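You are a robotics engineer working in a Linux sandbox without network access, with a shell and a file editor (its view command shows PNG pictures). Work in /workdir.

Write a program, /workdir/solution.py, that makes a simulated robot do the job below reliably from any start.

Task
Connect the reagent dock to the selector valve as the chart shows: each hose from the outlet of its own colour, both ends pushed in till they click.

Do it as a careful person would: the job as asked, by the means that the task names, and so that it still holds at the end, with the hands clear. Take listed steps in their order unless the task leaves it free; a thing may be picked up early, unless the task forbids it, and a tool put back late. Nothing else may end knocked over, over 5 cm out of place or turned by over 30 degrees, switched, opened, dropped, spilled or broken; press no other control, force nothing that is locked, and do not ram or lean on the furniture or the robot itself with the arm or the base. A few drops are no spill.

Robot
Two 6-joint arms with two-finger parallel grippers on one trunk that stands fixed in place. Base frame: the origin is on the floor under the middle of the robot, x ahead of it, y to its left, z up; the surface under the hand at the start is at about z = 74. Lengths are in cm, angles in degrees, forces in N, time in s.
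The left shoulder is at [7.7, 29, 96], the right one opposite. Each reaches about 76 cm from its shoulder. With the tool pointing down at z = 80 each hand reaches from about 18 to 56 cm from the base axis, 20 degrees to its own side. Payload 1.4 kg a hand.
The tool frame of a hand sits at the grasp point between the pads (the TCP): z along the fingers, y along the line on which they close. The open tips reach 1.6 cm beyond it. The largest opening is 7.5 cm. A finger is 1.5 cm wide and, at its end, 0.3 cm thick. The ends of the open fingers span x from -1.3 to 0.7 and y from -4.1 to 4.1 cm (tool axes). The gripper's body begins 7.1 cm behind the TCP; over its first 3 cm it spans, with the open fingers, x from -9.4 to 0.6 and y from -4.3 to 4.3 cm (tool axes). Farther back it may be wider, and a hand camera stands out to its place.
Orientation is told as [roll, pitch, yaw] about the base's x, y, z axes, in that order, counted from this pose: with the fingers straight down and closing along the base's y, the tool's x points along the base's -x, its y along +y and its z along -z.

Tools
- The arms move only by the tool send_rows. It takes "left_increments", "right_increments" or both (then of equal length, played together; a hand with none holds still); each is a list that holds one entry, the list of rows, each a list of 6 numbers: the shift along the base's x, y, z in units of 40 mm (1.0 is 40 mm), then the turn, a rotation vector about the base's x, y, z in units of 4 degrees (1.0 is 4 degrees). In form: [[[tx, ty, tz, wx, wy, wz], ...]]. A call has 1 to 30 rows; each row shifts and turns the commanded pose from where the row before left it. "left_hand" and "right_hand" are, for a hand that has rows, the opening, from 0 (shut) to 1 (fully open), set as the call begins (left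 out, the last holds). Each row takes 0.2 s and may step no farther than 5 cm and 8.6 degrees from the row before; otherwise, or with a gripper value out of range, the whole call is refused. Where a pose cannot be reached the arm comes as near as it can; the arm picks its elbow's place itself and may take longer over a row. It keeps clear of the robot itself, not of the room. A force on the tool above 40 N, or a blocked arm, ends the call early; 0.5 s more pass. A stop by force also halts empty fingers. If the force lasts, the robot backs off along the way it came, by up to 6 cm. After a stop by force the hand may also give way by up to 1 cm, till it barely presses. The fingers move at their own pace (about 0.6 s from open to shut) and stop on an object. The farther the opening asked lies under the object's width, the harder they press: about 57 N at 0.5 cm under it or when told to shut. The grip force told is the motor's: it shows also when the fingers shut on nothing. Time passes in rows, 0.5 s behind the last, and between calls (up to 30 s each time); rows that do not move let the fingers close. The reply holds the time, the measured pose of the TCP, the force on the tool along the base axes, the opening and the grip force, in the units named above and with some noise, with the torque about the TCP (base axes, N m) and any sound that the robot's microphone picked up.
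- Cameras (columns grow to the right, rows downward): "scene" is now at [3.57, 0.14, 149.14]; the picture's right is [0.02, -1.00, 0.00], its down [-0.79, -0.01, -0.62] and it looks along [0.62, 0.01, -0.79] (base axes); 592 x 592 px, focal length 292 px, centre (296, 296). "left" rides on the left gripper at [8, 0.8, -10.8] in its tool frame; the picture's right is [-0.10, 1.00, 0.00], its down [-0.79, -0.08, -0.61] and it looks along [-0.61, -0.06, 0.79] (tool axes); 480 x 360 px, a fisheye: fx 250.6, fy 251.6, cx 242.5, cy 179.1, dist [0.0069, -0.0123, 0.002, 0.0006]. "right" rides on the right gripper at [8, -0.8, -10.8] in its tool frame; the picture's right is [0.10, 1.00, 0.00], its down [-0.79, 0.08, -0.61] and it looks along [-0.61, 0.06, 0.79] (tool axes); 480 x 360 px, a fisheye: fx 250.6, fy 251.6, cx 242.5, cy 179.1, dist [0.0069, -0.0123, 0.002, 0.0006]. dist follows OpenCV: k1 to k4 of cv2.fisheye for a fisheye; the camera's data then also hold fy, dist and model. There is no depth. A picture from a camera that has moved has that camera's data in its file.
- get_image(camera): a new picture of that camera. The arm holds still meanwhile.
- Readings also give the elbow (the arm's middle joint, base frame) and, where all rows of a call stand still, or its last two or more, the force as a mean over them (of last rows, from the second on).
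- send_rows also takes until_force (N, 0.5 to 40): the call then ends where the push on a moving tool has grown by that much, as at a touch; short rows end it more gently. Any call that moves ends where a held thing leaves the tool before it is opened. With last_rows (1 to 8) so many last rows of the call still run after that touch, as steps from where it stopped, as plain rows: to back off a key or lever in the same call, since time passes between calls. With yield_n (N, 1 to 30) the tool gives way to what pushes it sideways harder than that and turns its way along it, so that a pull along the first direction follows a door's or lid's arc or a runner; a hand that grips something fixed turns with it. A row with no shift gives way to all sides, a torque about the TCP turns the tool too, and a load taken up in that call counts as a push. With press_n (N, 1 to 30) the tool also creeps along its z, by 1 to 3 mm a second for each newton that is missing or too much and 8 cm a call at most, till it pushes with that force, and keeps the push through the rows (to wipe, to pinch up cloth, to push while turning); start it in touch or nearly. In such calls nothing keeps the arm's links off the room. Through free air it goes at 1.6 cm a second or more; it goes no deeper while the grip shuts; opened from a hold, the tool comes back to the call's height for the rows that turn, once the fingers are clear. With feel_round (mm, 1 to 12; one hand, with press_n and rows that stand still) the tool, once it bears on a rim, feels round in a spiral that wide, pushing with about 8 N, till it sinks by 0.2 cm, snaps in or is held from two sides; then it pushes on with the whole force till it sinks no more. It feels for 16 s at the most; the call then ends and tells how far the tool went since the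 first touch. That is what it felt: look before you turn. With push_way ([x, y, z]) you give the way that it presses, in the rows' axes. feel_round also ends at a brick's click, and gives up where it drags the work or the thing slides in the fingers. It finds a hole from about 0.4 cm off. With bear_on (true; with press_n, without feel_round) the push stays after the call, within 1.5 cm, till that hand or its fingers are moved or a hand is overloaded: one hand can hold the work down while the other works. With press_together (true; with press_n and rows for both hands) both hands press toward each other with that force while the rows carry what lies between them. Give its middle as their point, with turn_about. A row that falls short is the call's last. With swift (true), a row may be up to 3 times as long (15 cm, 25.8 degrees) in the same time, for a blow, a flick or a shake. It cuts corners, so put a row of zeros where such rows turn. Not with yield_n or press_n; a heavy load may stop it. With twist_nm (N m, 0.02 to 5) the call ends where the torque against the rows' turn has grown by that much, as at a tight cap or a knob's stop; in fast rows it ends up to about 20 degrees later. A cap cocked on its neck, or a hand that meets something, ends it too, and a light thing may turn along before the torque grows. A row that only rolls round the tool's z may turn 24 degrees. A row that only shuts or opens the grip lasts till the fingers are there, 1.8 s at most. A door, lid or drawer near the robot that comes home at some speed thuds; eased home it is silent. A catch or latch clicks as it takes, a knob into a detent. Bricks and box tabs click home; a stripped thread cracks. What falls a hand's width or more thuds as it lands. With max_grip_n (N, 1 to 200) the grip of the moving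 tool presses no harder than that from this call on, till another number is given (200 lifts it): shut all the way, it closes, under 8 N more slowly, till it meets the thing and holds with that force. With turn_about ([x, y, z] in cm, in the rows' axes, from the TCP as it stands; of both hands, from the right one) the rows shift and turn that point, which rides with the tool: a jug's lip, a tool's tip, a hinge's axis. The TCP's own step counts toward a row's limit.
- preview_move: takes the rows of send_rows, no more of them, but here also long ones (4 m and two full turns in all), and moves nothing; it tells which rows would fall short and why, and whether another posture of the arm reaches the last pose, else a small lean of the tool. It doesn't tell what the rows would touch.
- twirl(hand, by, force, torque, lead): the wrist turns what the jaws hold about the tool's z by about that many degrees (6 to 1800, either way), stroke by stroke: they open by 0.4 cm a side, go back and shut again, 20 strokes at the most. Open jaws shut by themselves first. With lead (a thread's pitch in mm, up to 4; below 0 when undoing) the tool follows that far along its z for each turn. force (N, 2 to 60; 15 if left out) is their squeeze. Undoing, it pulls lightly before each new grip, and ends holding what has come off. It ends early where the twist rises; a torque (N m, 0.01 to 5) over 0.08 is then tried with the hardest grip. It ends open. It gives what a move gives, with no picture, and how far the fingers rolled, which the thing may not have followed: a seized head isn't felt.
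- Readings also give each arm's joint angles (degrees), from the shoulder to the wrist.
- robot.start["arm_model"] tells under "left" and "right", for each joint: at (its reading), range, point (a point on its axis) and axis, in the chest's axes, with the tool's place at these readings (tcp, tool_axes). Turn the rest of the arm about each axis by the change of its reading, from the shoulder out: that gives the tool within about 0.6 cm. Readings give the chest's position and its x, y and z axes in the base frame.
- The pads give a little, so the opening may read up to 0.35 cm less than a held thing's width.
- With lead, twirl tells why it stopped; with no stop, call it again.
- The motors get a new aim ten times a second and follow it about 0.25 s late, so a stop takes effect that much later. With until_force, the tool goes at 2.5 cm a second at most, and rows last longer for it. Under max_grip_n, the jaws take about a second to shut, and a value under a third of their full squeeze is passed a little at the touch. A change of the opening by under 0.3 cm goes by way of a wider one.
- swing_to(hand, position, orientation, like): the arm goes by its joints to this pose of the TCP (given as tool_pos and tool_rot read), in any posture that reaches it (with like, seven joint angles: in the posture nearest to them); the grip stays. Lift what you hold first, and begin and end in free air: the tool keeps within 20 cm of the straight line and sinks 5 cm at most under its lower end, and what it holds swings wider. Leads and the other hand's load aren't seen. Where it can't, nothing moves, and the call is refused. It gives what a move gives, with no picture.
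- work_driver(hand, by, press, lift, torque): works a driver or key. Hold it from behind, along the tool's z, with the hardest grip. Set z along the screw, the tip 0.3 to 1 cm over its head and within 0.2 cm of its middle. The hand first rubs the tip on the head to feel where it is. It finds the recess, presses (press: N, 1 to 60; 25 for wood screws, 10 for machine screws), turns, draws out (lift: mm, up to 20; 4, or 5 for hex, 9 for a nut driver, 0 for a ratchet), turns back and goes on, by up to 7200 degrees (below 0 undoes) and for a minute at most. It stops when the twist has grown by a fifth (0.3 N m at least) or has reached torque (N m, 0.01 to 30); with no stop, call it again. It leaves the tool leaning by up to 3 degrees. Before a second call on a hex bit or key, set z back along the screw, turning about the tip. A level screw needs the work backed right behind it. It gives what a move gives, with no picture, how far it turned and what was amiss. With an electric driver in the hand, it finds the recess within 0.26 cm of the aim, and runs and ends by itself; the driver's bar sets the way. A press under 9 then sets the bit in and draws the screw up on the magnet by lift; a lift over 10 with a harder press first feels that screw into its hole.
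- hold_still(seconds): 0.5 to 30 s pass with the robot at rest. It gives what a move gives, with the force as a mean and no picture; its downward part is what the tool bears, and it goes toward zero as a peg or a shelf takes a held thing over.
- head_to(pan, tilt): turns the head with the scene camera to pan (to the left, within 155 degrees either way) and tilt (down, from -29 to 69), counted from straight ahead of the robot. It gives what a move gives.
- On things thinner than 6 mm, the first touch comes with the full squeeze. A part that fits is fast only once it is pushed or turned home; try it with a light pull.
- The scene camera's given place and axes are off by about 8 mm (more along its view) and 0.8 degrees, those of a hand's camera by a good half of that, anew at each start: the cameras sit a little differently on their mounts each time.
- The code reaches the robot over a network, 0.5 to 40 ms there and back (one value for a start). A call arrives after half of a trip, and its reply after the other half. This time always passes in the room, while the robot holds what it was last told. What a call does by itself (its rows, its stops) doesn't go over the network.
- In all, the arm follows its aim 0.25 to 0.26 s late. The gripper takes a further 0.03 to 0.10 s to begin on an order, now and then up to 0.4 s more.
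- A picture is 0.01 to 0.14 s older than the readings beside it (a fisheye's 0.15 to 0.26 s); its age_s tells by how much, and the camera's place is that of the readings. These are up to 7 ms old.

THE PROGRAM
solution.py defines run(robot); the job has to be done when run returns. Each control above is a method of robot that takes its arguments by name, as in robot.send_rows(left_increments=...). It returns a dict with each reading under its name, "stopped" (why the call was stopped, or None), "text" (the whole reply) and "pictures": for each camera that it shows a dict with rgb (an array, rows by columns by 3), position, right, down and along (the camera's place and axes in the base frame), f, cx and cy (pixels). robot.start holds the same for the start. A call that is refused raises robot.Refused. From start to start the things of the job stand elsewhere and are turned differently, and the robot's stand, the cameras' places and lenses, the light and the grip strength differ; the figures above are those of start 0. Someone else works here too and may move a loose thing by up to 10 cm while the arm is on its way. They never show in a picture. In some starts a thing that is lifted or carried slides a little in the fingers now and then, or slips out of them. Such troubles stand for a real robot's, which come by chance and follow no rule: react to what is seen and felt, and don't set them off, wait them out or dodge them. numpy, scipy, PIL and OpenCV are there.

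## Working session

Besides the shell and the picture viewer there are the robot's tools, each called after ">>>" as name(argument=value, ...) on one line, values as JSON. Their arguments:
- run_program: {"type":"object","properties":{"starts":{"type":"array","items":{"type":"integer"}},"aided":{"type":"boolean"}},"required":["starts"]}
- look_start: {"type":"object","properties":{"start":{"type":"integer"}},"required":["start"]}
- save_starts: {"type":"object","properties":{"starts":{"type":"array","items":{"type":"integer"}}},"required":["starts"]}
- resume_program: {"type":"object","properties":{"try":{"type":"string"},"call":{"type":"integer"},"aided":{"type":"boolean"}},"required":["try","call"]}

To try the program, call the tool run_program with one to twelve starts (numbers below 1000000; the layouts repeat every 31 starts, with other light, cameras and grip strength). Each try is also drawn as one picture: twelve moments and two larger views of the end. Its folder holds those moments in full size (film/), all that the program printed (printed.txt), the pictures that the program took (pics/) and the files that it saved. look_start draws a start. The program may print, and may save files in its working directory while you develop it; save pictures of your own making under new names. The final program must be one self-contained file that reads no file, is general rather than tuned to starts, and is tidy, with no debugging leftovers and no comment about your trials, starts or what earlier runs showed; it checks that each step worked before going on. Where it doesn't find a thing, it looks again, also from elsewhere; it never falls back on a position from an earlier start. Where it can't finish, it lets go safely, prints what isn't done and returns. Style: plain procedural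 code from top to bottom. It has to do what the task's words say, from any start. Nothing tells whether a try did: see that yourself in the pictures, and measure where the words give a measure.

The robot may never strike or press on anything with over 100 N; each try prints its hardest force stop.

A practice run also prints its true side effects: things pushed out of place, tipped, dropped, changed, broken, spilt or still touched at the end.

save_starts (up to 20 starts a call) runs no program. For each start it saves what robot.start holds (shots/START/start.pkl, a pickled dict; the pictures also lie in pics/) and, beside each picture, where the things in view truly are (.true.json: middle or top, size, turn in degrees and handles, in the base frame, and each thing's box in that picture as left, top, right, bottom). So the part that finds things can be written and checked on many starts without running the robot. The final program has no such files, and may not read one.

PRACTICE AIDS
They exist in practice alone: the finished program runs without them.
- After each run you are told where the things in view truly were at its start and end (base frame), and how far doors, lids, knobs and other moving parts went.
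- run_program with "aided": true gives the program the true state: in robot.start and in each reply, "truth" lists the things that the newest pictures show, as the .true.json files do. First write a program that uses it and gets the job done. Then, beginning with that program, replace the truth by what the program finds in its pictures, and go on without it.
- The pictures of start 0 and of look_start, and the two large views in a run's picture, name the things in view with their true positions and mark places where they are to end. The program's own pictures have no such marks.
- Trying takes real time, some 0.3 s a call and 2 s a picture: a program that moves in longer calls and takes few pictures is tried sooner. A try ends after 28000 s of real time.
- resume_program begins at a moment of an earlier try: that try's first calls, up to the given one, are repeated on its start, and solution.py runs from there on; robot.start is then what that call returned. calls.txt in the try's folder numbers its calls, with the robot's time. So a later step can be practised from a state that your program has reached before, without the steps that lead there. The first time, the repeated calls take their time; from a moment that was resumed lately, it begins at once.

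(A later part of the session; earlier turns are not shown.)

>>> run_program(starts=[674404,733692,356740,78514,620496,792939,926478,573590,97904,462413,591506,800077])

```text
start 674404: the program ran to its end; ended at 574 s after 425 calls; force stops 0; side effects: none; picture: runs/058_start674404/film.png
truly, at the start (base frame, cm): blue hose middle [40.8, 5.0, 74.4]; blue coupling middle [35.5, 30.9, 74.7], turned 2.0 degrees; blue coupling middle [48.5, -20.6, 74.6], turned 6.0 degrees; green hose middle [44.7, 7.6, 74.4]; green coupling middle [44.2, 34.7, 74.6], turned -178.0 degrees; green coupling middle [41.7, -19.3, 74.7], turned 177.0 degrees; red hose middle [31.6, 13.3, 74.3]; red coupling middle [29.1, 40.5, 74.7], turned 7.0 degrees; red coupling middle [34.6, -13.7, 74.6], turned 6.0 degrees; purple hose middle [46.9, 20.1, 74.3]; purple coupling middle [47.3, 47.4, 74.7], turned 0.0 degrees; purple coupling middle [47.2, -7.1, 74.6], turned 2.0 degrees; orange hose middle [40.5, 18.6, 74.3]; orange coupling middle [38.1, 45.5, 74.7], turned 10.0 degrees; orange coupling middle [40.2, -8.0, 74.6], turned 9.0 degrees; reagent dock middle [58.3, 30.3, 77.3], turned -88.0 degrees
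truly, at the end (base frame, cm): blue hose middle [52.8, 21.4, 80.3]; blue coupling middle [53.7, 40.5, 81.4], turned 72.0 degrees; blue coupling middle [54.5, 3.6, 81.4], turned -144.0 degrees; green hose middle [57.6, 16.2, 88.8]; green coupling middle [53.9, 35.3, 81.4], turned -111.0 degrees; green coupling middle [54.0, -4.8, 81.4], turned 156.0 degrees; red hose middle [52.9, 23.3, 82.2]; red coupling middle [54.1, 30.1, 81.4], turned -156.0 degrees; red coupling middle [54.7, 7.8, 81.4], turned -161.0 degrees; purple hose middle [60.2, 9.0, 86.9]; purple coupling middle [54.3, 24.9, 81.4], turned 151.0 degrees; purple coupling middle [53.7, -9.0, 81.4], turned -104.0 degrees; orange hose middle [55.2, 11.0, 82.5]; orange coupling middle [54.4, 19.7, 81.4], turned 160.0 degrees; orange coupling middle [54.2, -0.6, 81.4], turned -114.0 degrees

start 733692: the program ran to its end; ended at 658 s after 504 calls; force stops 0; side effects: none; picture: runs/058_start733692/film.png
truly, at the start (base frame, cm): blue hose middle [28.4, 5.6, 74.3]; blue coupling middle [27.3, 32.8, 74.7], turned 4.0 degrees; blue coupling middle [29.9, -21.6, 74.6], turned 3.0 degrees; green hose middle [38.5, -2.0, 74.3]; green coupling middle [38.8, 25.3, 74.7], turned 1.0 degrees; green coupling middle [38.8, -29.3, 74.6], turned 0.0 degrees; red hose middle [23.2, -6.5, 74.3]; red coupling middle [24.4, 20.8, 74.7], turned -1.0 degrees; red coupling middle [22.5, -33.7, 74.6], turned -2.0 degrees; purple hose middle [42.9, 7.3, 74.3]; purple coupling middle [45.8, 34.4, 74.7], turned -5.0 degrees; purple coupling middle [40.4, -19.8, 74.6], turned -6.0 degrees; orange hose middle [34.8, 5.2, 74.3]; orange coupling middle [34.0, 32.4, 74.7], turned 3.0 degrees; orange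 coupling middle [36.1, -22.0, 74.6], turned 2.0 degrees; reagent dock middle [53.3, 13.8, 77.3], turned -85.0 degrees
truly, at the end (base frame, cm): blue hose middle [49.7, 8.5, 84.9]; blue coupling middle [48.1, 23.8, 81.4], turned -151.0 degrees; blue coupling middle [48.8, -11.5, 81.4], turned -158.0 degrees; green hose middle [54.3, 0.8, 87.1]; green coupling middle [48.6, 18.6, 81.4], turned -152.0 degrees; green coupling middle [48.6, -19.9, 81.4], turned -159.0 degrees; red hose middle [47.9, 7.9, 82.1]; red coupling middle [49.1, 13.4, 81.4], turned -153.0 degrees; red coupling middle [48.9, -7.3, 81.4], turned -158.0 degrees; purple hose middle [55.4, -6.8, 85.9]; purple coupling middle [49.5, 8.2, 81.4], turned 162.0 degrees; purple coupling middle [48.5, -24.1, 81.4], turned -114.0 degrees; orange hose middle [50.6, -5.3, 80.8]; orange coupling middle [49.9, 3.1, 81.4], turned 163.0 degrees; orange coupling middle [48.7, -15.7, 81.4], turned -69.0 degrees; head block middle [30.0, 52.6, 74.7], turned -90.0 degrees
Trying again: the green coupling sits badly in the fingers

start 356740: the program ran to its end; ended at 702 s after 540 calls; force stops 0; side effects: none; picture: runs/058_start356740/film.png
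truly, at the start (base frame, cm): blue hose middle [38.4, 13.0, 74.3]; blue coupling middle [40.8, 40.2, 74.7], turned -3.0 degrees; blue coupling middle [36.5, -14.1, 74.6], turned -4.0 degrees; green hose middle [43.5, 3.0, 74.3]; green coupling middle [43.8, 30.3, 74.6], turned 1.0 degrees; green coupling middle [43.8, -24.3, 74.6], turned 0.0 degrees; red hose middle [27.3, 0.6, 74.3]; red coupling middle [27.3, 27.9, 74.7], turned 2.0 degrees; red coupling middle [27.7, -26.6, 74.6], turned 1.0 degrees; purple hose middle [49.6, 2.3, 74.3]; purple coupling middle [47.3, 29.5, 74.7], turned 6.0 degrees; purple coupling middle [52.3, -24.8, 74.6], turned 5.0 degrees; orange hose middle [39.9, 0.3, 74.3]; orange coupling middle [41.9, 27.4, 74.7], turned -5.0 degrees; orange coupling middle [39.7, -26.9, 74.6], turned 0.0 degrees; head block middle [35.0, 57.6, 74.7], turned -90.0 degrees
truly, at the end (base frame, cm): blue hose middle [55.1, 12.7, 85.7]; blue coupling middle [53.1, 30.5, 81.4], turned 158.0 degrees; blue coupling middle [55.1, -4.0, 81.4], turned 155.0 degrees; green hose middle [59.8, 7.8, 87.5]; green coupling middle [53.5, 25.3, 81.4], turned -156.0 degrees; green coupling middle [55.0, -12.4, 81.4], turned -160.0 degrees; red hose middle [52.1, 14.4, 81.5]; red coupling middle [54.0, 20.1, 81.4], turned -159.0 degrees; red coupling middle [55.1, 0.3, 81.4], turned -160.0 degrees; purple hose middle [53.9, -0.1, 81.4]; purple coupling middle [54.4, 14.9, 81.4], turned 156.0 degrees; purple coupling middle [55.0, -16.6, 81.4], turned -158.0 degrees; orange hose middle [55.2, -1.8, 85.1]; orange coupling middle [54.8, 9.7, 81.4], turned 159.0 degrees; orange coupling middle [55.0, -8.2, 81.4], turned -158.0 degrees; head block middle [35.0,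 57.6, 74.7], turned -90.0 degrees

start 78514: the program ran to its end; ended at 898 s after 672 calls; force stops 0; side effects: none; picture: runs/058_start78514/film.png
truly, at the start (base frame, cm): blue hose middle [37.1, 20.4, 74.4]; blue coupling middle [34.9, 46.4, 74.7], turned -11.0 degrees; blue coupling middle [43.2, -5.6, 74.6], turned 0.0 degrees; green hose middle [39.1, 3.0, 74.3]; green coupling middle [40.8, 29.4, 74.7], turned -18.0 degrees; green coupling middle [40.4, -23.8, 74.6], turned -3.0 degrees; red hose middle [33.8, 17.8, 74.3]; red coupling middle [39.5, 44.2, 74.7], turned -3.0 degrees; red coupling middle [28.6, -8.9, 74.6], turned -11.0 degrees; purple hose middle [43.6, -0.1, 74.3]; purple coupling middle [42.4, 27.2, 74.7], turned 2.0 degrees; purple coupling middle [45.5, -27.2, 74.6], turned 4.0 degrees; orange hose middle [39.5, 19.6, 74.4]; orange coupling middle [44.8, 46.4, 74.7], turned -10.0 degrees; orange coupling middle [34.9, -7.1, 74.6], turned -3.0 degrees; reagent dock middle [53.5, 24.2, 77.3], turned -86.0 degrees
truly, at the end (base frame, cm): blue hose middle [51.0, 18.7, 84.6]; blue coupling middle [48.5, 34.3, 81.4], turned -108.0 degrees; blue coupling middle [51.6, -0.9, 81.4], turned 178.0 degrees; green hose middle [54.4, 11.1, 88.9]; green coupling middle [48.9, 29.1, 81.4], turned -109.0 degrees; green coupling middle [51.0, -9.3, 81.4], turned 158.0 degrees; red hose middle [51.3, 6.9, 86.6]; red coupling middle [49.3, 23.9, 81.4], turned 157.0 degrees; red coupling middle [51.8, 3.3, 81.4], turned 146.0 degrees; purple hose middle [57.3, 3.8, 87.8]; purple coupling middle [49.7, 18.7, 81.4], turned -150.0 degrees; purple coupling middle [50.7, -13.5, 81.4], turned -168.0 degrees; orange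 hose middle [51.9, 4.8, 81.0]; orange coupling middle [50.1, 13.5, 81.4], turned 163.0 degrees; orange coupling middle [51.3, -5.1, 81.4], turned -116.0 degrees; head block middle [30.0, 62.6, 74.7], turned -90.0 degrees
Trying again: another hose lies against the purple coupling
Trying again: the fingers did not get the blue coupling
Trying again: the ports of the valve cannot be made out

start 620496: the program ran to its end; ended at 634 s after 488 calls; force stops 0; side effects: none; picture: runs/058_start620496/film.png
truly, at the start (base frame, cm): blue hose middle [32.1, -3.8, 74.4]; blue coupling middle [29.7, 22.5, 74.7], turned -12.0 degrees; blue coupling middle [34.5, -30.3, 74.6], turned -11.0 degrees; green hose middle [45.4, -6.1, 74.3]; green coupling middle [42.5, 20.5, 74.7], turned 2.0 degrees; green coupling middle [48.5, -32.6, 74.6], turned -5.0 degrees; red hose middle [32.3, 6.8, 74.3]; red coupling middle [32.2, 33.8, 74.7], turned 10.0 degrees; red coupling middle [29.7, -20.0, 74.6], turned 1.0 degrees; purple hose middle [45.0, 3.2, 74.3]; purple coupling middle [45.2, 30.5, 74.7], turned 0.0 degrees; purple coupling middle [44.0, -23.9, 74.6], turned -2.0 degrees; orange hose middle [40.0, 11.6, 74.3]; orange coupling middle [39.5, 38.9, 74.7], turned 2.0 degrees; orange coupling middle [41.0, -15.6, 74.6], turned 2.0 degrees; reagent dock middle [59.0, 19.1, 77.3], turned -88.0 degrees
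truly, at the end (base frame, cm): blue hose middle [53.1, 12.9, 82.1]; blue coupling middle [54.5, 29.4, 81.4], turned 157.0 degrees; blue coupling middle [54.1, -5.6, 81.4], turned -162.0 degrees; green hose middle [58.7, 5.7, 88.8]; green coupling middle [54.6, 24.2, 81.4], turned -158.0 degrees; green coupling middle [53.3, -14.0, 81.4], turned -159.0 degrees; red hose middle [56.2, 14.3, 84.6]; red coupling middle [54.8, 19.0, 81.4], turned -157.0 degrees; red coupling middle [54.5, -1.4, 81.4], turned -162.0 degrees; purple hose middle [52.7, -1.9, 81.9]; purple coupling middle [54.9, 13.8, 81.4], turned 156.0 degrees; purple coupling middle [52.9, -18.2, 81.4], turned 148.0 degrees; orange hose middle [50.9, 0.0, 80.5]; orange coupling middle [55.1, 8.6, 81.4], turned 159.0 degrees; orange coupling middle [53.8, -9.8, 81.4], turned -162.0 degrees; head block middle [35.0, 57.6, 74.7], turned -90.0 degrees

start 792939: the program ran to its end; ended at 669 s after 506 calls; force stops 0; side effects: none; picture: runs/058_start792939/film.png
truly, at the start (base frame, cm): blue hose middle [30.3, 16.7, 74.3]; blue coupling middle [30.0, 43.8, 74.7], turned 2.0 degrees; blue coupling middle [32.3, -10.4, 74.7], turned 3.0 degrees; green hose middle [42.2, 18.8, 74.3]; green coupling middle [48.2, 45.4, 74.7], turned -14.0 degrees; green coupling middle [36.8, -7.8, 74.6], turned -6.0 degrees; red hose middle [32.5, -2.7, 74.4]; red coupling middle [28.0, 23.7, 74.7], turned -4.0 degrees; red coupling middle [36.8, -29.2, 74.6], turned -1.0 degrees; purple hose middle [41.2, 15.1, 74.3]; purple coupling middle [41.2, 41.5, 74.6], turned 166.0 degrees; purple coupling middle [40.8, -11.1, 74.7], turned 158.0 degrees; orange hose middle [32.2, 4.8, 74.3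]; orange coupling middle [34.8, 31.6, 74.7], turned 7.0 degrees; orange coupling middle [27.5, -21.6, 74.6], turned -1.0 degrees; reagent dock middle [52.3, 23.6, 77.3], turned -88.0 degrees
truly, at the end (base frame, cm): blue hose middle [47.8, 18.4, 82.7]; blue coupling middle [51.4, 34.0, 81.4], turned -162.0 degrees; blue coupling middle [48.5, -0.1, 81.4], turned -161.0 degrees; green hose middle [55.5, 10.1, 85.0]; green coupling middle [50.8, 28.9, 81.4], turned 154.0 degrees; green coupling middle [47.7, -8.5, 81.4], turned 168.0 degrees; red hose middle [50.0, 11.2, 80.7]; red coupling middle [50.1, 23.7, 81.4], turned 33.0 degrees; red coupling middle [48.8, 4.1, 81.4], turned -163.0 degrees; purple hose middle [55.2, 4.0, 85.7]; purple coupling middle [49.5, 18.5, 81.4], turned -165.0 degrees; purple coupling middle [47.4, -12.7, 81.4], turned -158.0 degrees; orange hose middle [47.8, -1.2, 83.7]; orange coupling middle [48.9, 13.4, 81.4], turned 147.0 degrees; orange coupling middle [48.1, -4.3, 81.4], turned -164.0 degrees; head block middle [30.0, 62.6, 74.7], turned -90.0 degrees

start 926478: the program ran to its end; ended at 802 s after 609 calls; force stops 0; side effects: none; picture: runs/058_start926478/film.png
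truly, at the start (base frame, cm): blue hose middle [30.3, -3.4, 74.3]; blue coupling middle [31.7, 23.9, 74.7], turned -2.0 degrees; blue coupling middle [29.4, -30.6, 74.6], turned -2.0 degrees; green hose middle [47.6, -1.6, 74.3]; green coupling middle [44.8, 25.4, 74.7], turned 8.0 degrees; green coupling middle [51.2, -28.5, 74.6], turned 5.0 degrees; red hose middle [35.6, 13.1, 74.3]; red coupling middle [40.4, 39.9, 74.7], turned -9.0 degrees; red coupling middle [31.3, -13.8, 74.6], turned -10.0 degrees; purple hose middle [47.4, -0.3, 74.3]; purple coupling middle [48.5, 27.0, 74.7], turned 0.0 degrees; purple coupling middle [46.8, -27.5, 74.6], turned 2.0 degrees; orange hose middle [36.5, 0.0, 74.3]; orange coupling middle [39.3, 27.1, 74.7], turned -5.0 degrees; orange coupling middle [34.1, -27.1, 74.6], turned -5.0 degrees; reagent dock middle [58.7, 19.4, 77.3], turned -92.0 degrees
truly, at the end (base frame, cm): blue hose middle [54.6, 14.4, 85.7]; blue coupling middle [54.9, 29.9, 81.4], turned -159.0 degrees; blue coupling middle [54.4, -5.2, 81.4], turned -162.0 degrees; green hose middle [60.4, 6.1, 85.0]; green coupling middle [54.7, 24.7, 81.4], turned -160.0 degrees; green coupling middle [54.3, -13.6, 81.4], turned -158.0 degrees; red hose middle [51.5, 7.8, 80.8]; red coupling middle [54.4, 19.5, 81.4], turned 160.0 degrees; red coupling middle [54.5, -1.0, 81.4], turned 176.0 degrees; purple hose middle [52.6, -1.8, 81.8]; purple coupling middle [54.2, 14.3, 81.4], turned 157.0 degrees; purple coupling middle [54.3, -17.8, 81.4], turned 170.0 degrees; orange hose middle [52.2, -3.9, 81.4]; orange coupling middle [54.0, 9.1, 81.4], turned 159.0 degrees; orange coupling middle [54.4, -9.4, 81.4], turned -159.0 degrees; head block middle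 [35.0, 57.6, 74.7], turned -90.0 degrees
Trying again: another hose lies against the orange coupling
Trying again: the fingers did not get the orange coupling
Trying again: another hose lies against the red coupling

start 573590: the program ran to its end; ended at 645 s after 504 calls; force stops 0; side effects: none; picture: runs/058_start573590/film.png
truly, at the start (base frame, cm): blue hose middle [31.7, 17.0, 74.3]; blue coupling middle [32.0, 44.3, 74.7], turned 1.0 degrees; blue coupling middle [32.0, -10.3, 74.6], turned 0.0 degrees; green hose middle [37.7, 6.3, 74.3]; green coupling middle [40.2, 33.4, 74.7], turned -4.0 degrees; green coupling middle [35.7, -20.9, 74.6], turned -4.0 degrees; red hose middle [24.2, 1.9, 74.3]; red coupling middle [24.4, 29.2, 74.7], turned 1.0 degrees; red coupling middle [24.6, -25.3, 74.6], turned 0.0 degrees; purple hose middle [41.3, 18.0, 74.3]; purple coupling middle [40.4, 45.3, 74.7], turned 3.0 degrees; purple coupling middle [42.6, -9.2, 74.6], turned 2.0 degrees; orange hose middle [36.5, 16.6, 74.3]; orange coupling middle [36.2, 43.9, 74.7], turned 1.0 degrees; orange coupling middle [39.6, -10.2, 74.7], turned 14.0 degrees; reagent dock middle [53.2, 26.6, 77.3], turned -89.0 degrees
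truly, at the end (base frame, cm): blue hose middle [49.7, 22.5, 85.2]; blue coupling middle [48.8, 36.9, 81.4], turned -158.0 degrees; blue coupling middle [48.1, 3.6, 81.4], turned -154.0 degrees; green hose middle [54.7, 14.5, 87.7]; green coupling middle [48.9, 31.7, 81.4], turned -157.0 degrees; green coupling middle [48.1, -4.8, 81.4], turned -154.0 degrees; red hose middle [48.0, 16.7, 83.4]; red coupling middle [49.0, 26.5, 81.4], turned 116.0 degrees; red coupling middle [48.1, 7.8, 81.4], turned -155.0 degrees; purple hose middle [56.0, 6.8, 86.4]; purple coupling middle [49.1, 21.3, 81.4], turned 157.0 degrees; purple coupling middle [48.1, -9.0, 81.4], turned -150.0 degrees; orange hose middle [56.6, 9.6, 84.9]; orange coupling middle [49.2, 16.1, 81.4], turned 160.0 degrees; orange coupling middle [48.1, -0.6, 81.4], turned -63.0 degrees; reagent dock middle [53.2, 26.6, 77.3], turned -89.0 degrees

start 97904: the program ran to its end; ended at 679 s after 523 calls; force stops 0; side effects: none; picture: runs/058_start97904/film.png
truly, at the start (base frame, cm): blue hose middle [31.7, 12.0, 74.3]; blue coupling middle [32.0, 39.3, 74.7], turned 1.0 degrees; blue coupling middle [32.0, -15.3, 74.6], turned 0.0 degrees; green hose middle [40.9, 0.1, 74.3]; green coupling middle [36.8, 27.0, 74.7], turned 10.0 degrees; green coupling middle [45.6, -26.7, 74.6], turned 3.0 degrees; red hose middle [28.1, 4.3, 74.3]; red coupling middle [25.0, 31.4, 74.7], turned 8.0 degrees; red coupling middle [31.7, -22.7, 74.6], turned 7.0 degrees; purple hose middle [41.6, 9.7, 74.3]; purple coupling middle [41.3, 36.8, 74.7], turned 10.0 degrees; purple coupling middle [41.2, -17.5, 74.6], turned 2.0 degrees; orange hose middle [35.1, 11.0, 74.3]; orange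 coupling middle [35.4, 38.3, 74.7], turned 1.0 degrees; orange coupling middle [35.4, -16.3, 74.6], turned 0.0 degrees; reagent dock middle [52.9, 24.4, 77.3], turned -96.0 degrees
truly, at the end (base frame, cm): blue hose middle [49.1, 19.0, 84.7]; blue coupling middle [49.8, 35.2, 81.4], turned -163.0 degrees; blue coupling middle [47.3, -0.8, 81.4], turned -160.0 degrees; green hose middle [53.5, 11.1, 86.2]; green coupling middle [49.3, 30.1, 81.4], turned -162.0 degrees; green coupling middle [47.3, -9.2, 81.4], turned -156.0 degrees; red hose middle [48.2, 18.8, 84.2]; red coupling middle [48.7, 24.9, 81.4], turned -165.0 degrees; red coupling middle [47.3, 3.4, 81.4], turned -157.0 degrees; purple hose middle [45.8, 3.6, 80.8]; purple coupling middle [48.1, 19.7, 81.4], turned 152.0 degrees; purple coupling middle [47.3, -13.4, 81.4], turned -147.0 degrees; orange hose middle [47.8, 5.3, 80.9]; orange coupling middle [47.6, 14.6, 81.4], turned 152.0 degrees; orange coupling middle [47.3, -5.0, 81.4], turned -111.0 degrees; head block middle [30.0, 62.6, 74.7], turned -90.0 degrees

start 462413: the program ran to its end; ended at 684 s after 511 calls; force stops 0; side effects: none; picture: runs/058_start462413/film.png
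truly, at the start (base frame, cm): blue hose middle [28.8, 0.8, 74.3]; blue coupling middle [25.4, 27.9, 74.7], turned 15.0 degrees; blue coupling middle [32.3, -26.3, 74.6], turned 5.0 degrees; green hose middle [38.5, 8.0, 74.3]; green coupling middle [38.8, 35.3, 74.7], turned 1.0 degrees; green coupling middle [38.8, -19.3, 74.6], turned 0.0 degrees; red hose middle [25.8, 9.4, 74.3]; red coupling middle [26.6, 36.7, 74.7], turned 0.0 degrees; red coupling middle [25.5, -17.8, 74.6], turned -1.0 degrees; purple hose middle [43.6, 5.7, 74.3]; purple coupling middle [43.8, 33.0, 74.7], turned 1.0 degrees; purple coupling middle [43.8, -21.5, 74.6], turned 0.0 degrees; orange hose middle [33.9, 10.6, 74.3]; orange coupling middle [33.6, 37.9, 74.7], turned 2.0 degrees; orange coupling middle [34.6, -16.6, 74.6], turned 1.0 degrees; reagent dock middle [53.9, 24.3, 77.3], turned -91.0 degrees
truly, at the end (base frame, cm): blue hose middle [46.8, 17.0, 81.5]; blue coupling middle [49.9, 34.8, 81.4], turned 145.0 degrees; blue coupling middle [47.3, -0.8, 81.4], turned -155.0 degrees; green hose middle [53.7, 11.2, 87.5]; green coupling middle [49.8, 29.6, 81.4], turned -159.0 degrees; green coupling middle [47.3, -9.2, 81.4], turned -157.0 degrees; red hose middle [45.9, 17.1, 80.6]; red coupling middle [49.6, 24.4, 81.4], turned -160.0 degrees; red coupling middle [47.3, 3.4, 81.4], turned -156.0 degrees; purple hose middle [55.4, 3.0, 85.6]; purple coupling middle [49.5, 19.2, 81.4], turned 157.0 degrees; purple coupling middle [47.3, -13.4, 81.4], turned -153.0 degrees; orange hose middle [44.2, 7.7, 80.4]; orange coupling middle [49.4, 14.0, 81.4], turned 156.0 degrees; orange coupling middle [47.3, -5.0, 81.4], turned -155.0 degrees; head block middle [30.0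, 62.6, 74.7], turned -90.0 degrees

start 591506: the program ran to its end; ended at 639 s after 483 calls; force stops 0; side effects: none; picture: runs/058_start591506/film.png
truly, at the start (base frame, cm): blue hose middle [37.3, 7.3, 74.4]; blue coupling middle [37.0, 34.5, 74.7], turned 1.0 degrees; blue coupling middle [43.3, -18.5, 75.1], turned 30.0 degrees; green hose middle [43.5, 3.0, 74.2]; green coupling middle [43.8, 30.3, 74.7], turned 1.0 degrees; green coupling middle [43.8, -24.2, 74.7], turned 7.0 degrees; red hose middle [31.4, 3.8, 74.3]; red coupling middle [32.6, 31.1, 74.7], turned -1.0 degrees; red coupling middle [30.6, -23.4, 74.6], turned -2.0 degrees; purple hose middle [41.5, -3.8, 74.3]; purple coupling middle [47.1, 21.8, 74.7], turned 13.0 degrees; purple coupling middle [35.1, -29.8, 74.6], turned -4.0 degrees; orange hose middle [41.8, -7.3, 74.4]; orange coupling middle [40.8, 20.0, 74.7], turned 1.0 degrees; orange coupling middle [43.8, -34.4, 74.6], turned 4.0 degrees; head block middle [35.0, 57.6, 74.7], turned -90.0 degrees
truly, at the end (base frame, cm): blue hose middle [59.3, 12.0, 84.1]; blue coupling middle [54.6, 31.9, 81.4], turned -158.0 degrees; blue coupling middle [54.4, -5.6, 81.4], turned 119.0 degrees; green hose middle [58.1, 7.5, 88.5]; green coupling middle [54.4, 26.7, 81.4], turned -161.0 degrees; green coupling middle [53.9, -14.0, 81.4], turned -159.0 degrees; red hose middle [52.0, 13.2, 81.2]; red coupling middle [54.3, 21.5, 81.4], turned -158.0 degrees; red coupling middle [54.6, -1.4, 81.4], turned -159.0 degrees; purple hose middle [60.6, -0.3, 87.5]; purple coupling middle [54.0, 16.3, 81.4], turned -167.0 degrees; purple coupling middle [53.7, -18.2, 81.4], turned -158.0 degrees; orange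 hose middle [61.6, 1.6, 84.5]; orange coupling middle [53.9, 11.2, 81.4], turned -159.0 degrees; orange coupling middle [54.2, -9.8, 81.4], turned -160.0 degrees; head block middle [35.0, 57.6, 74.7], turned -90.0 degrees

start 800077: the program ran to its end; ended at 620 s after 463 calls; force stops 0; side effects: none; picture: runs/058_start800077/film.png
truly, at the start (base frame, cm): blue hose middle [36.0, -9.5, 74.3]; blue coupling middle [37.1, 17.7, 74.7], turned -1.0 degrees; blue coupling middle [35.4, -36.7, 74.6], turned -2.0 degrees; green hose middle [45.5, -9.1, 74.3]; green coupling middle [44.4, 18.0, 74.7], turned 4.0 degrees; green coupling middle [48.2, -36.1, 74.6], turned 7.0 degrees; red hose middle [28.6, 0.3, 74.3]; red coupling middle [28.8, 27.5, 74.7], turned 1.0 degrees; red coupling middle [28.8, -27.0, 74.6], turned 0.0 degrees; purple hose middle [46.8, 4.5, 74.3]; purple coupling middle [45.2, 31.8, 74.6], turned -179.0 degrees; purple coupling middle [49.3, -22.7, 74.7], turned -171.0 degrees; orange hose middle [39.6, 1.3, 74.3]; orange coupling middle [38.8, 28.6, 74.7], turned 3.0 degrees; orange coupling middle [40.9, -25.9, 74.6], turned 2.0 degrees; head block middle [35.0, 52.6, 74.7], turned -90.0 degrees
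truly, at the end (base frame, cm): blue hose middle [54.9, 7.3, 85.4]; blue coupling middle [54.3, 24.5, 81.4], turned 157.0 degrees; blue coupling middle [54.3, -11.4, 81.4], turned -163.0 degrees; green hose middle [59.3, 0.5, 87.7]; green coupling middle [54.4, 19.3, 81.4], turned -158.0 degrees; green coupling middle [53.7, -19.8, 81.4], turned -162.0 degrees; red hose middle [53.3, 8.0, 82.2]; red coupling middle [54.5, 14.1, 81.4], turned -155.0 degrees; red coupling middle [54.6, -7.2, 81.4], turned -161.0 degrees; purple hose middle [60.4, -6.1, 86.0]; purple coupling middle [54.6, 8.9, 81.4], turned -157.0 degrees; purple coupling middle [53.4, -24.0, 81.4], turned -164.0 degrees; orange hose middle [52.0, -7.4, 81.3]; orange coupling middle [54.7, 3.7, 81.4], turned 157.0 degrees; orange coupling middle [54.0, -15.6, 81.4], turned -162.0 degrees; head block middle [35.0, 52.6, 74.7], turned -90.0 degrees
```

```bash
cd /workdir && sha1sum solution.py dev/final_v2.py runs/058_start800077/solution.py && python3 - <<'E'
import cv2,glob,numpy as np
ims=[]
for s in [674404,733692,356740,78514,620496,792939,926478,573590,97904,462413,591506,800077]:
    fs=sorted(glob.glob('runs/058_start%d/film/*'%s))
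    if s==674404: print([f.split('/')[-1] for f in fs], cv2.imread(fs[-1]).shape)
E
cat runs/058_start*/printed.txt | sort | uniq -c
```

```text
69ec591224127d574977930e24e725ff8c1c197e  solution.py
69ec591224127d574977930e24e725ff8c1c197e  dev/final_v2.py
69ec591224127d574977930e24e725ff8c1c197e  runs/058_start800077/solution.py
['00_0s.png', '01_29s.png', '02_63s.png', '03_83s.png', '04_120s.png', '05_166s.png', '06_224s.png', '07_304s.png', '08_399s.png', '09_460s.png', '10_523s.png', '11_574s.png'] (400, 640, 3)
      1 Trying again: another hose lies against the orange coupling
      1 Trying again: another hose lies against the purple coupling
      1 Trying again: another hose lies against the red coupling
      1 Trying again: the fingers did not get the blue coupling
      1 Trying again: the fingers did not get the orange coupling
      1 Trying again: the green coupling sits badly in the fingers
      1 Trying again: the ports of the valve cannot be made out
```

View /workdir/runs/058_start792939/film.png

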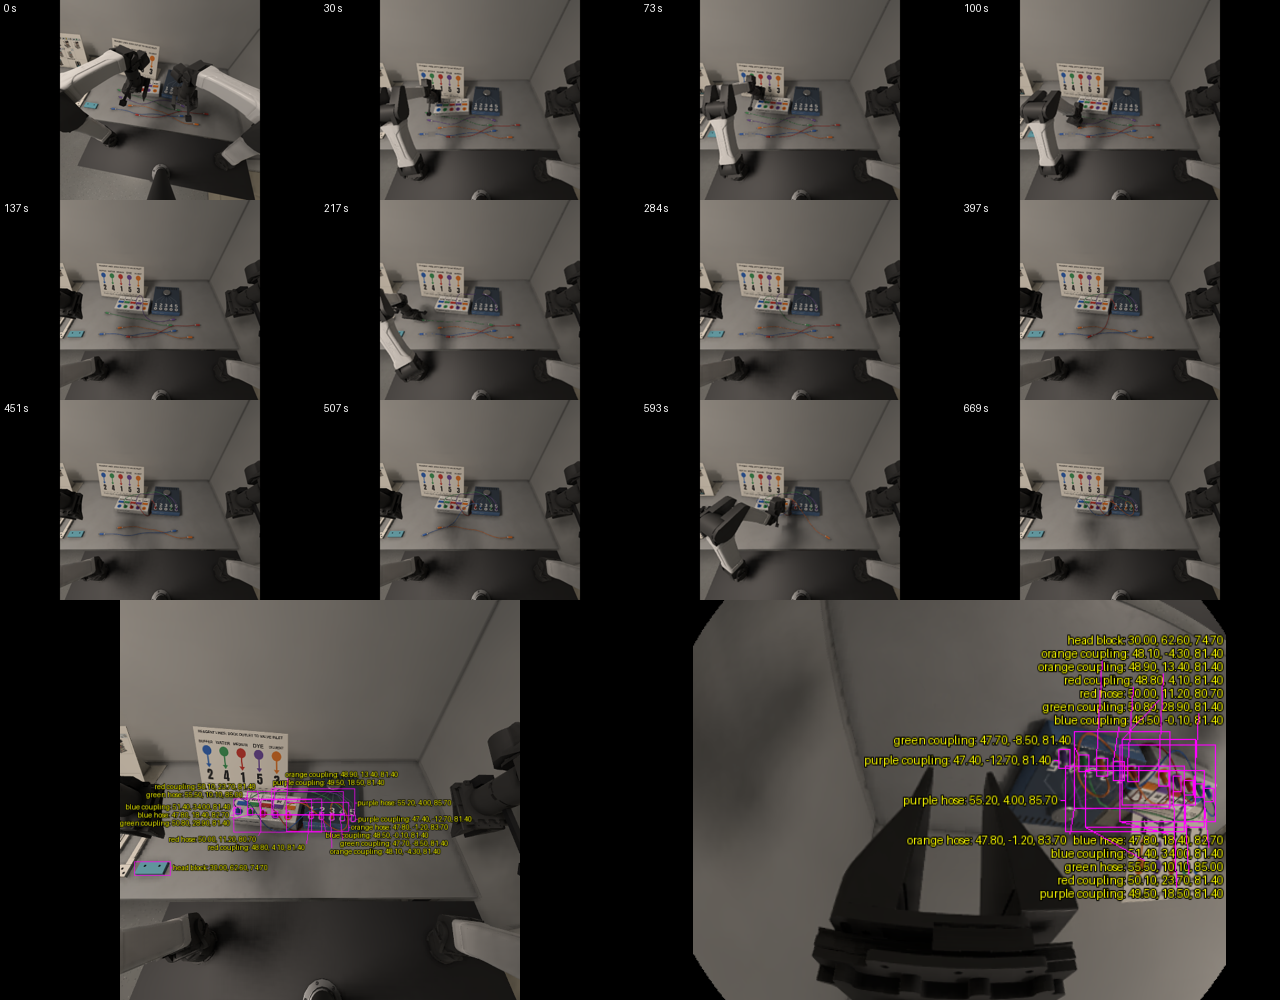

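```bash
cd /workdir && python3 - <<'E'
import cv2,glob,numpy as np
ims=[]
for s in [674404,733692,356740,78514,620496,792939,926478,573590,97904,462413,591506,800077]:
    fs=sorted(glob.glob('runs/058_start%d/pics/*_scene.png'%s),key=lambda f:int(f.split('/')[-1].split('_')[0]))
    im=cv2.imread(fs[-1])[205:375,110:390]
    im=np.clip(im*(150/np.median(im)),0,255).astype(np.uint8)
    im=cv2.resize(im,None,fx=1.7,fy=1.7,interpolation=cv2.INTER_CUBIC)
    cv2.putText(im,str(s),(5,280),0,0.6,(0,60,255),2); ims.append(im)
cv2.imwrite('v/a.png',np.vstack([np.hstack(ims[i:i+4]) for i in range(0,12,4)]))
E
```

```text
(no output)
```

View /workdir/v/a.png

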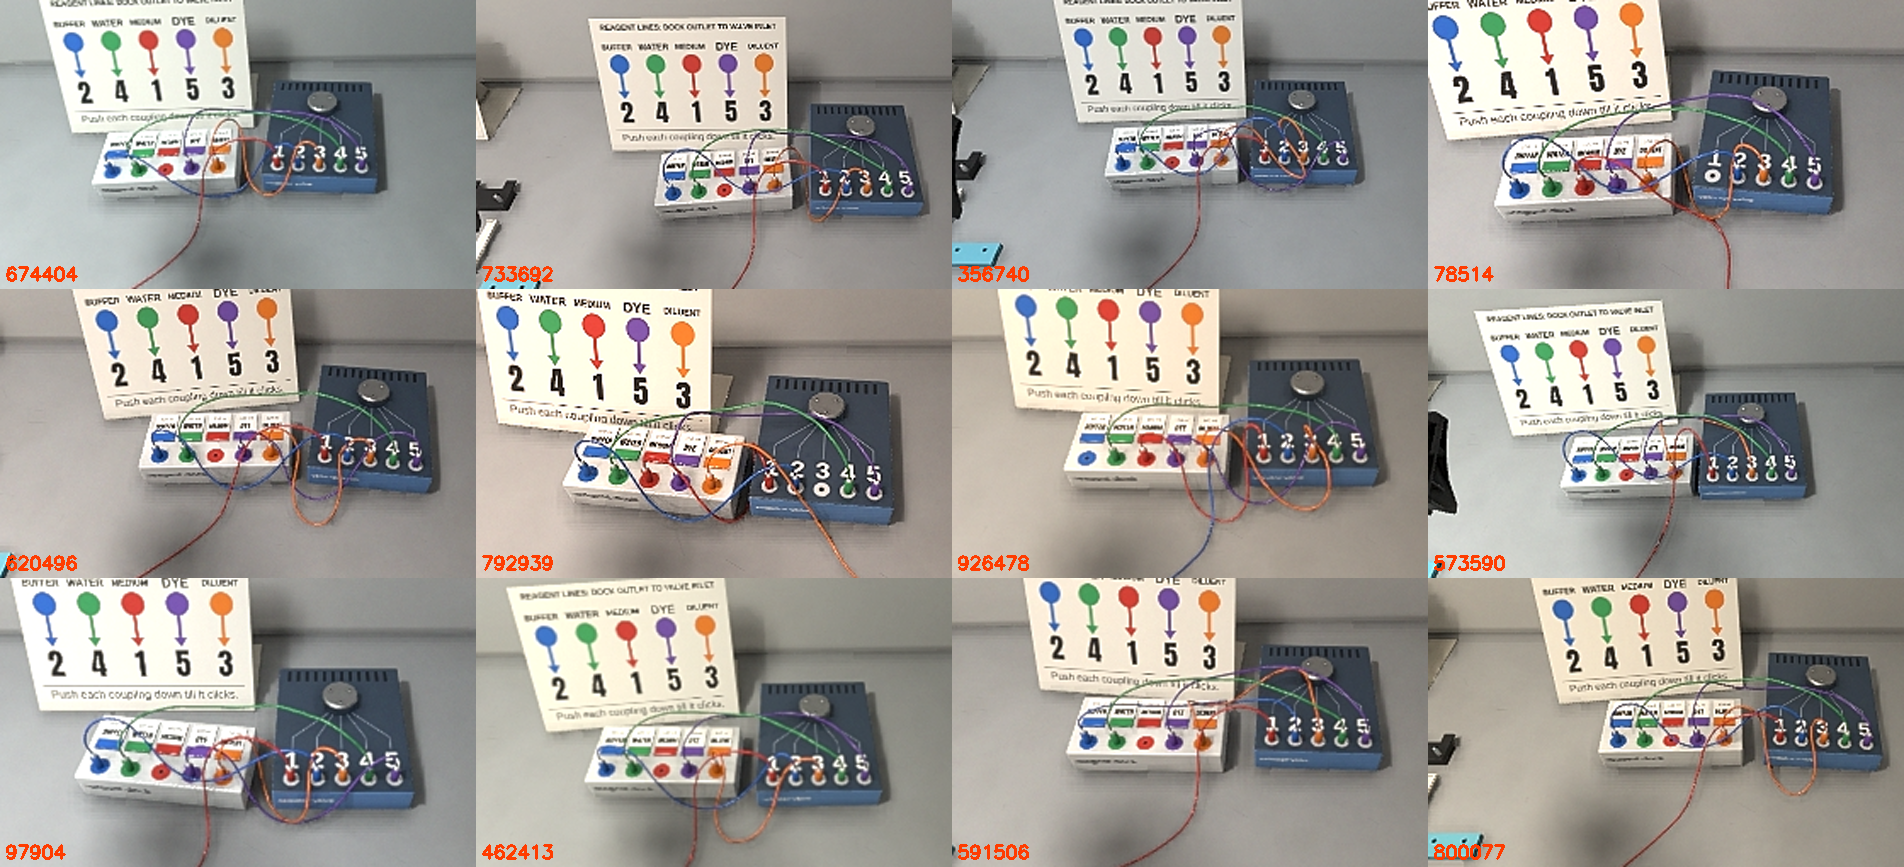

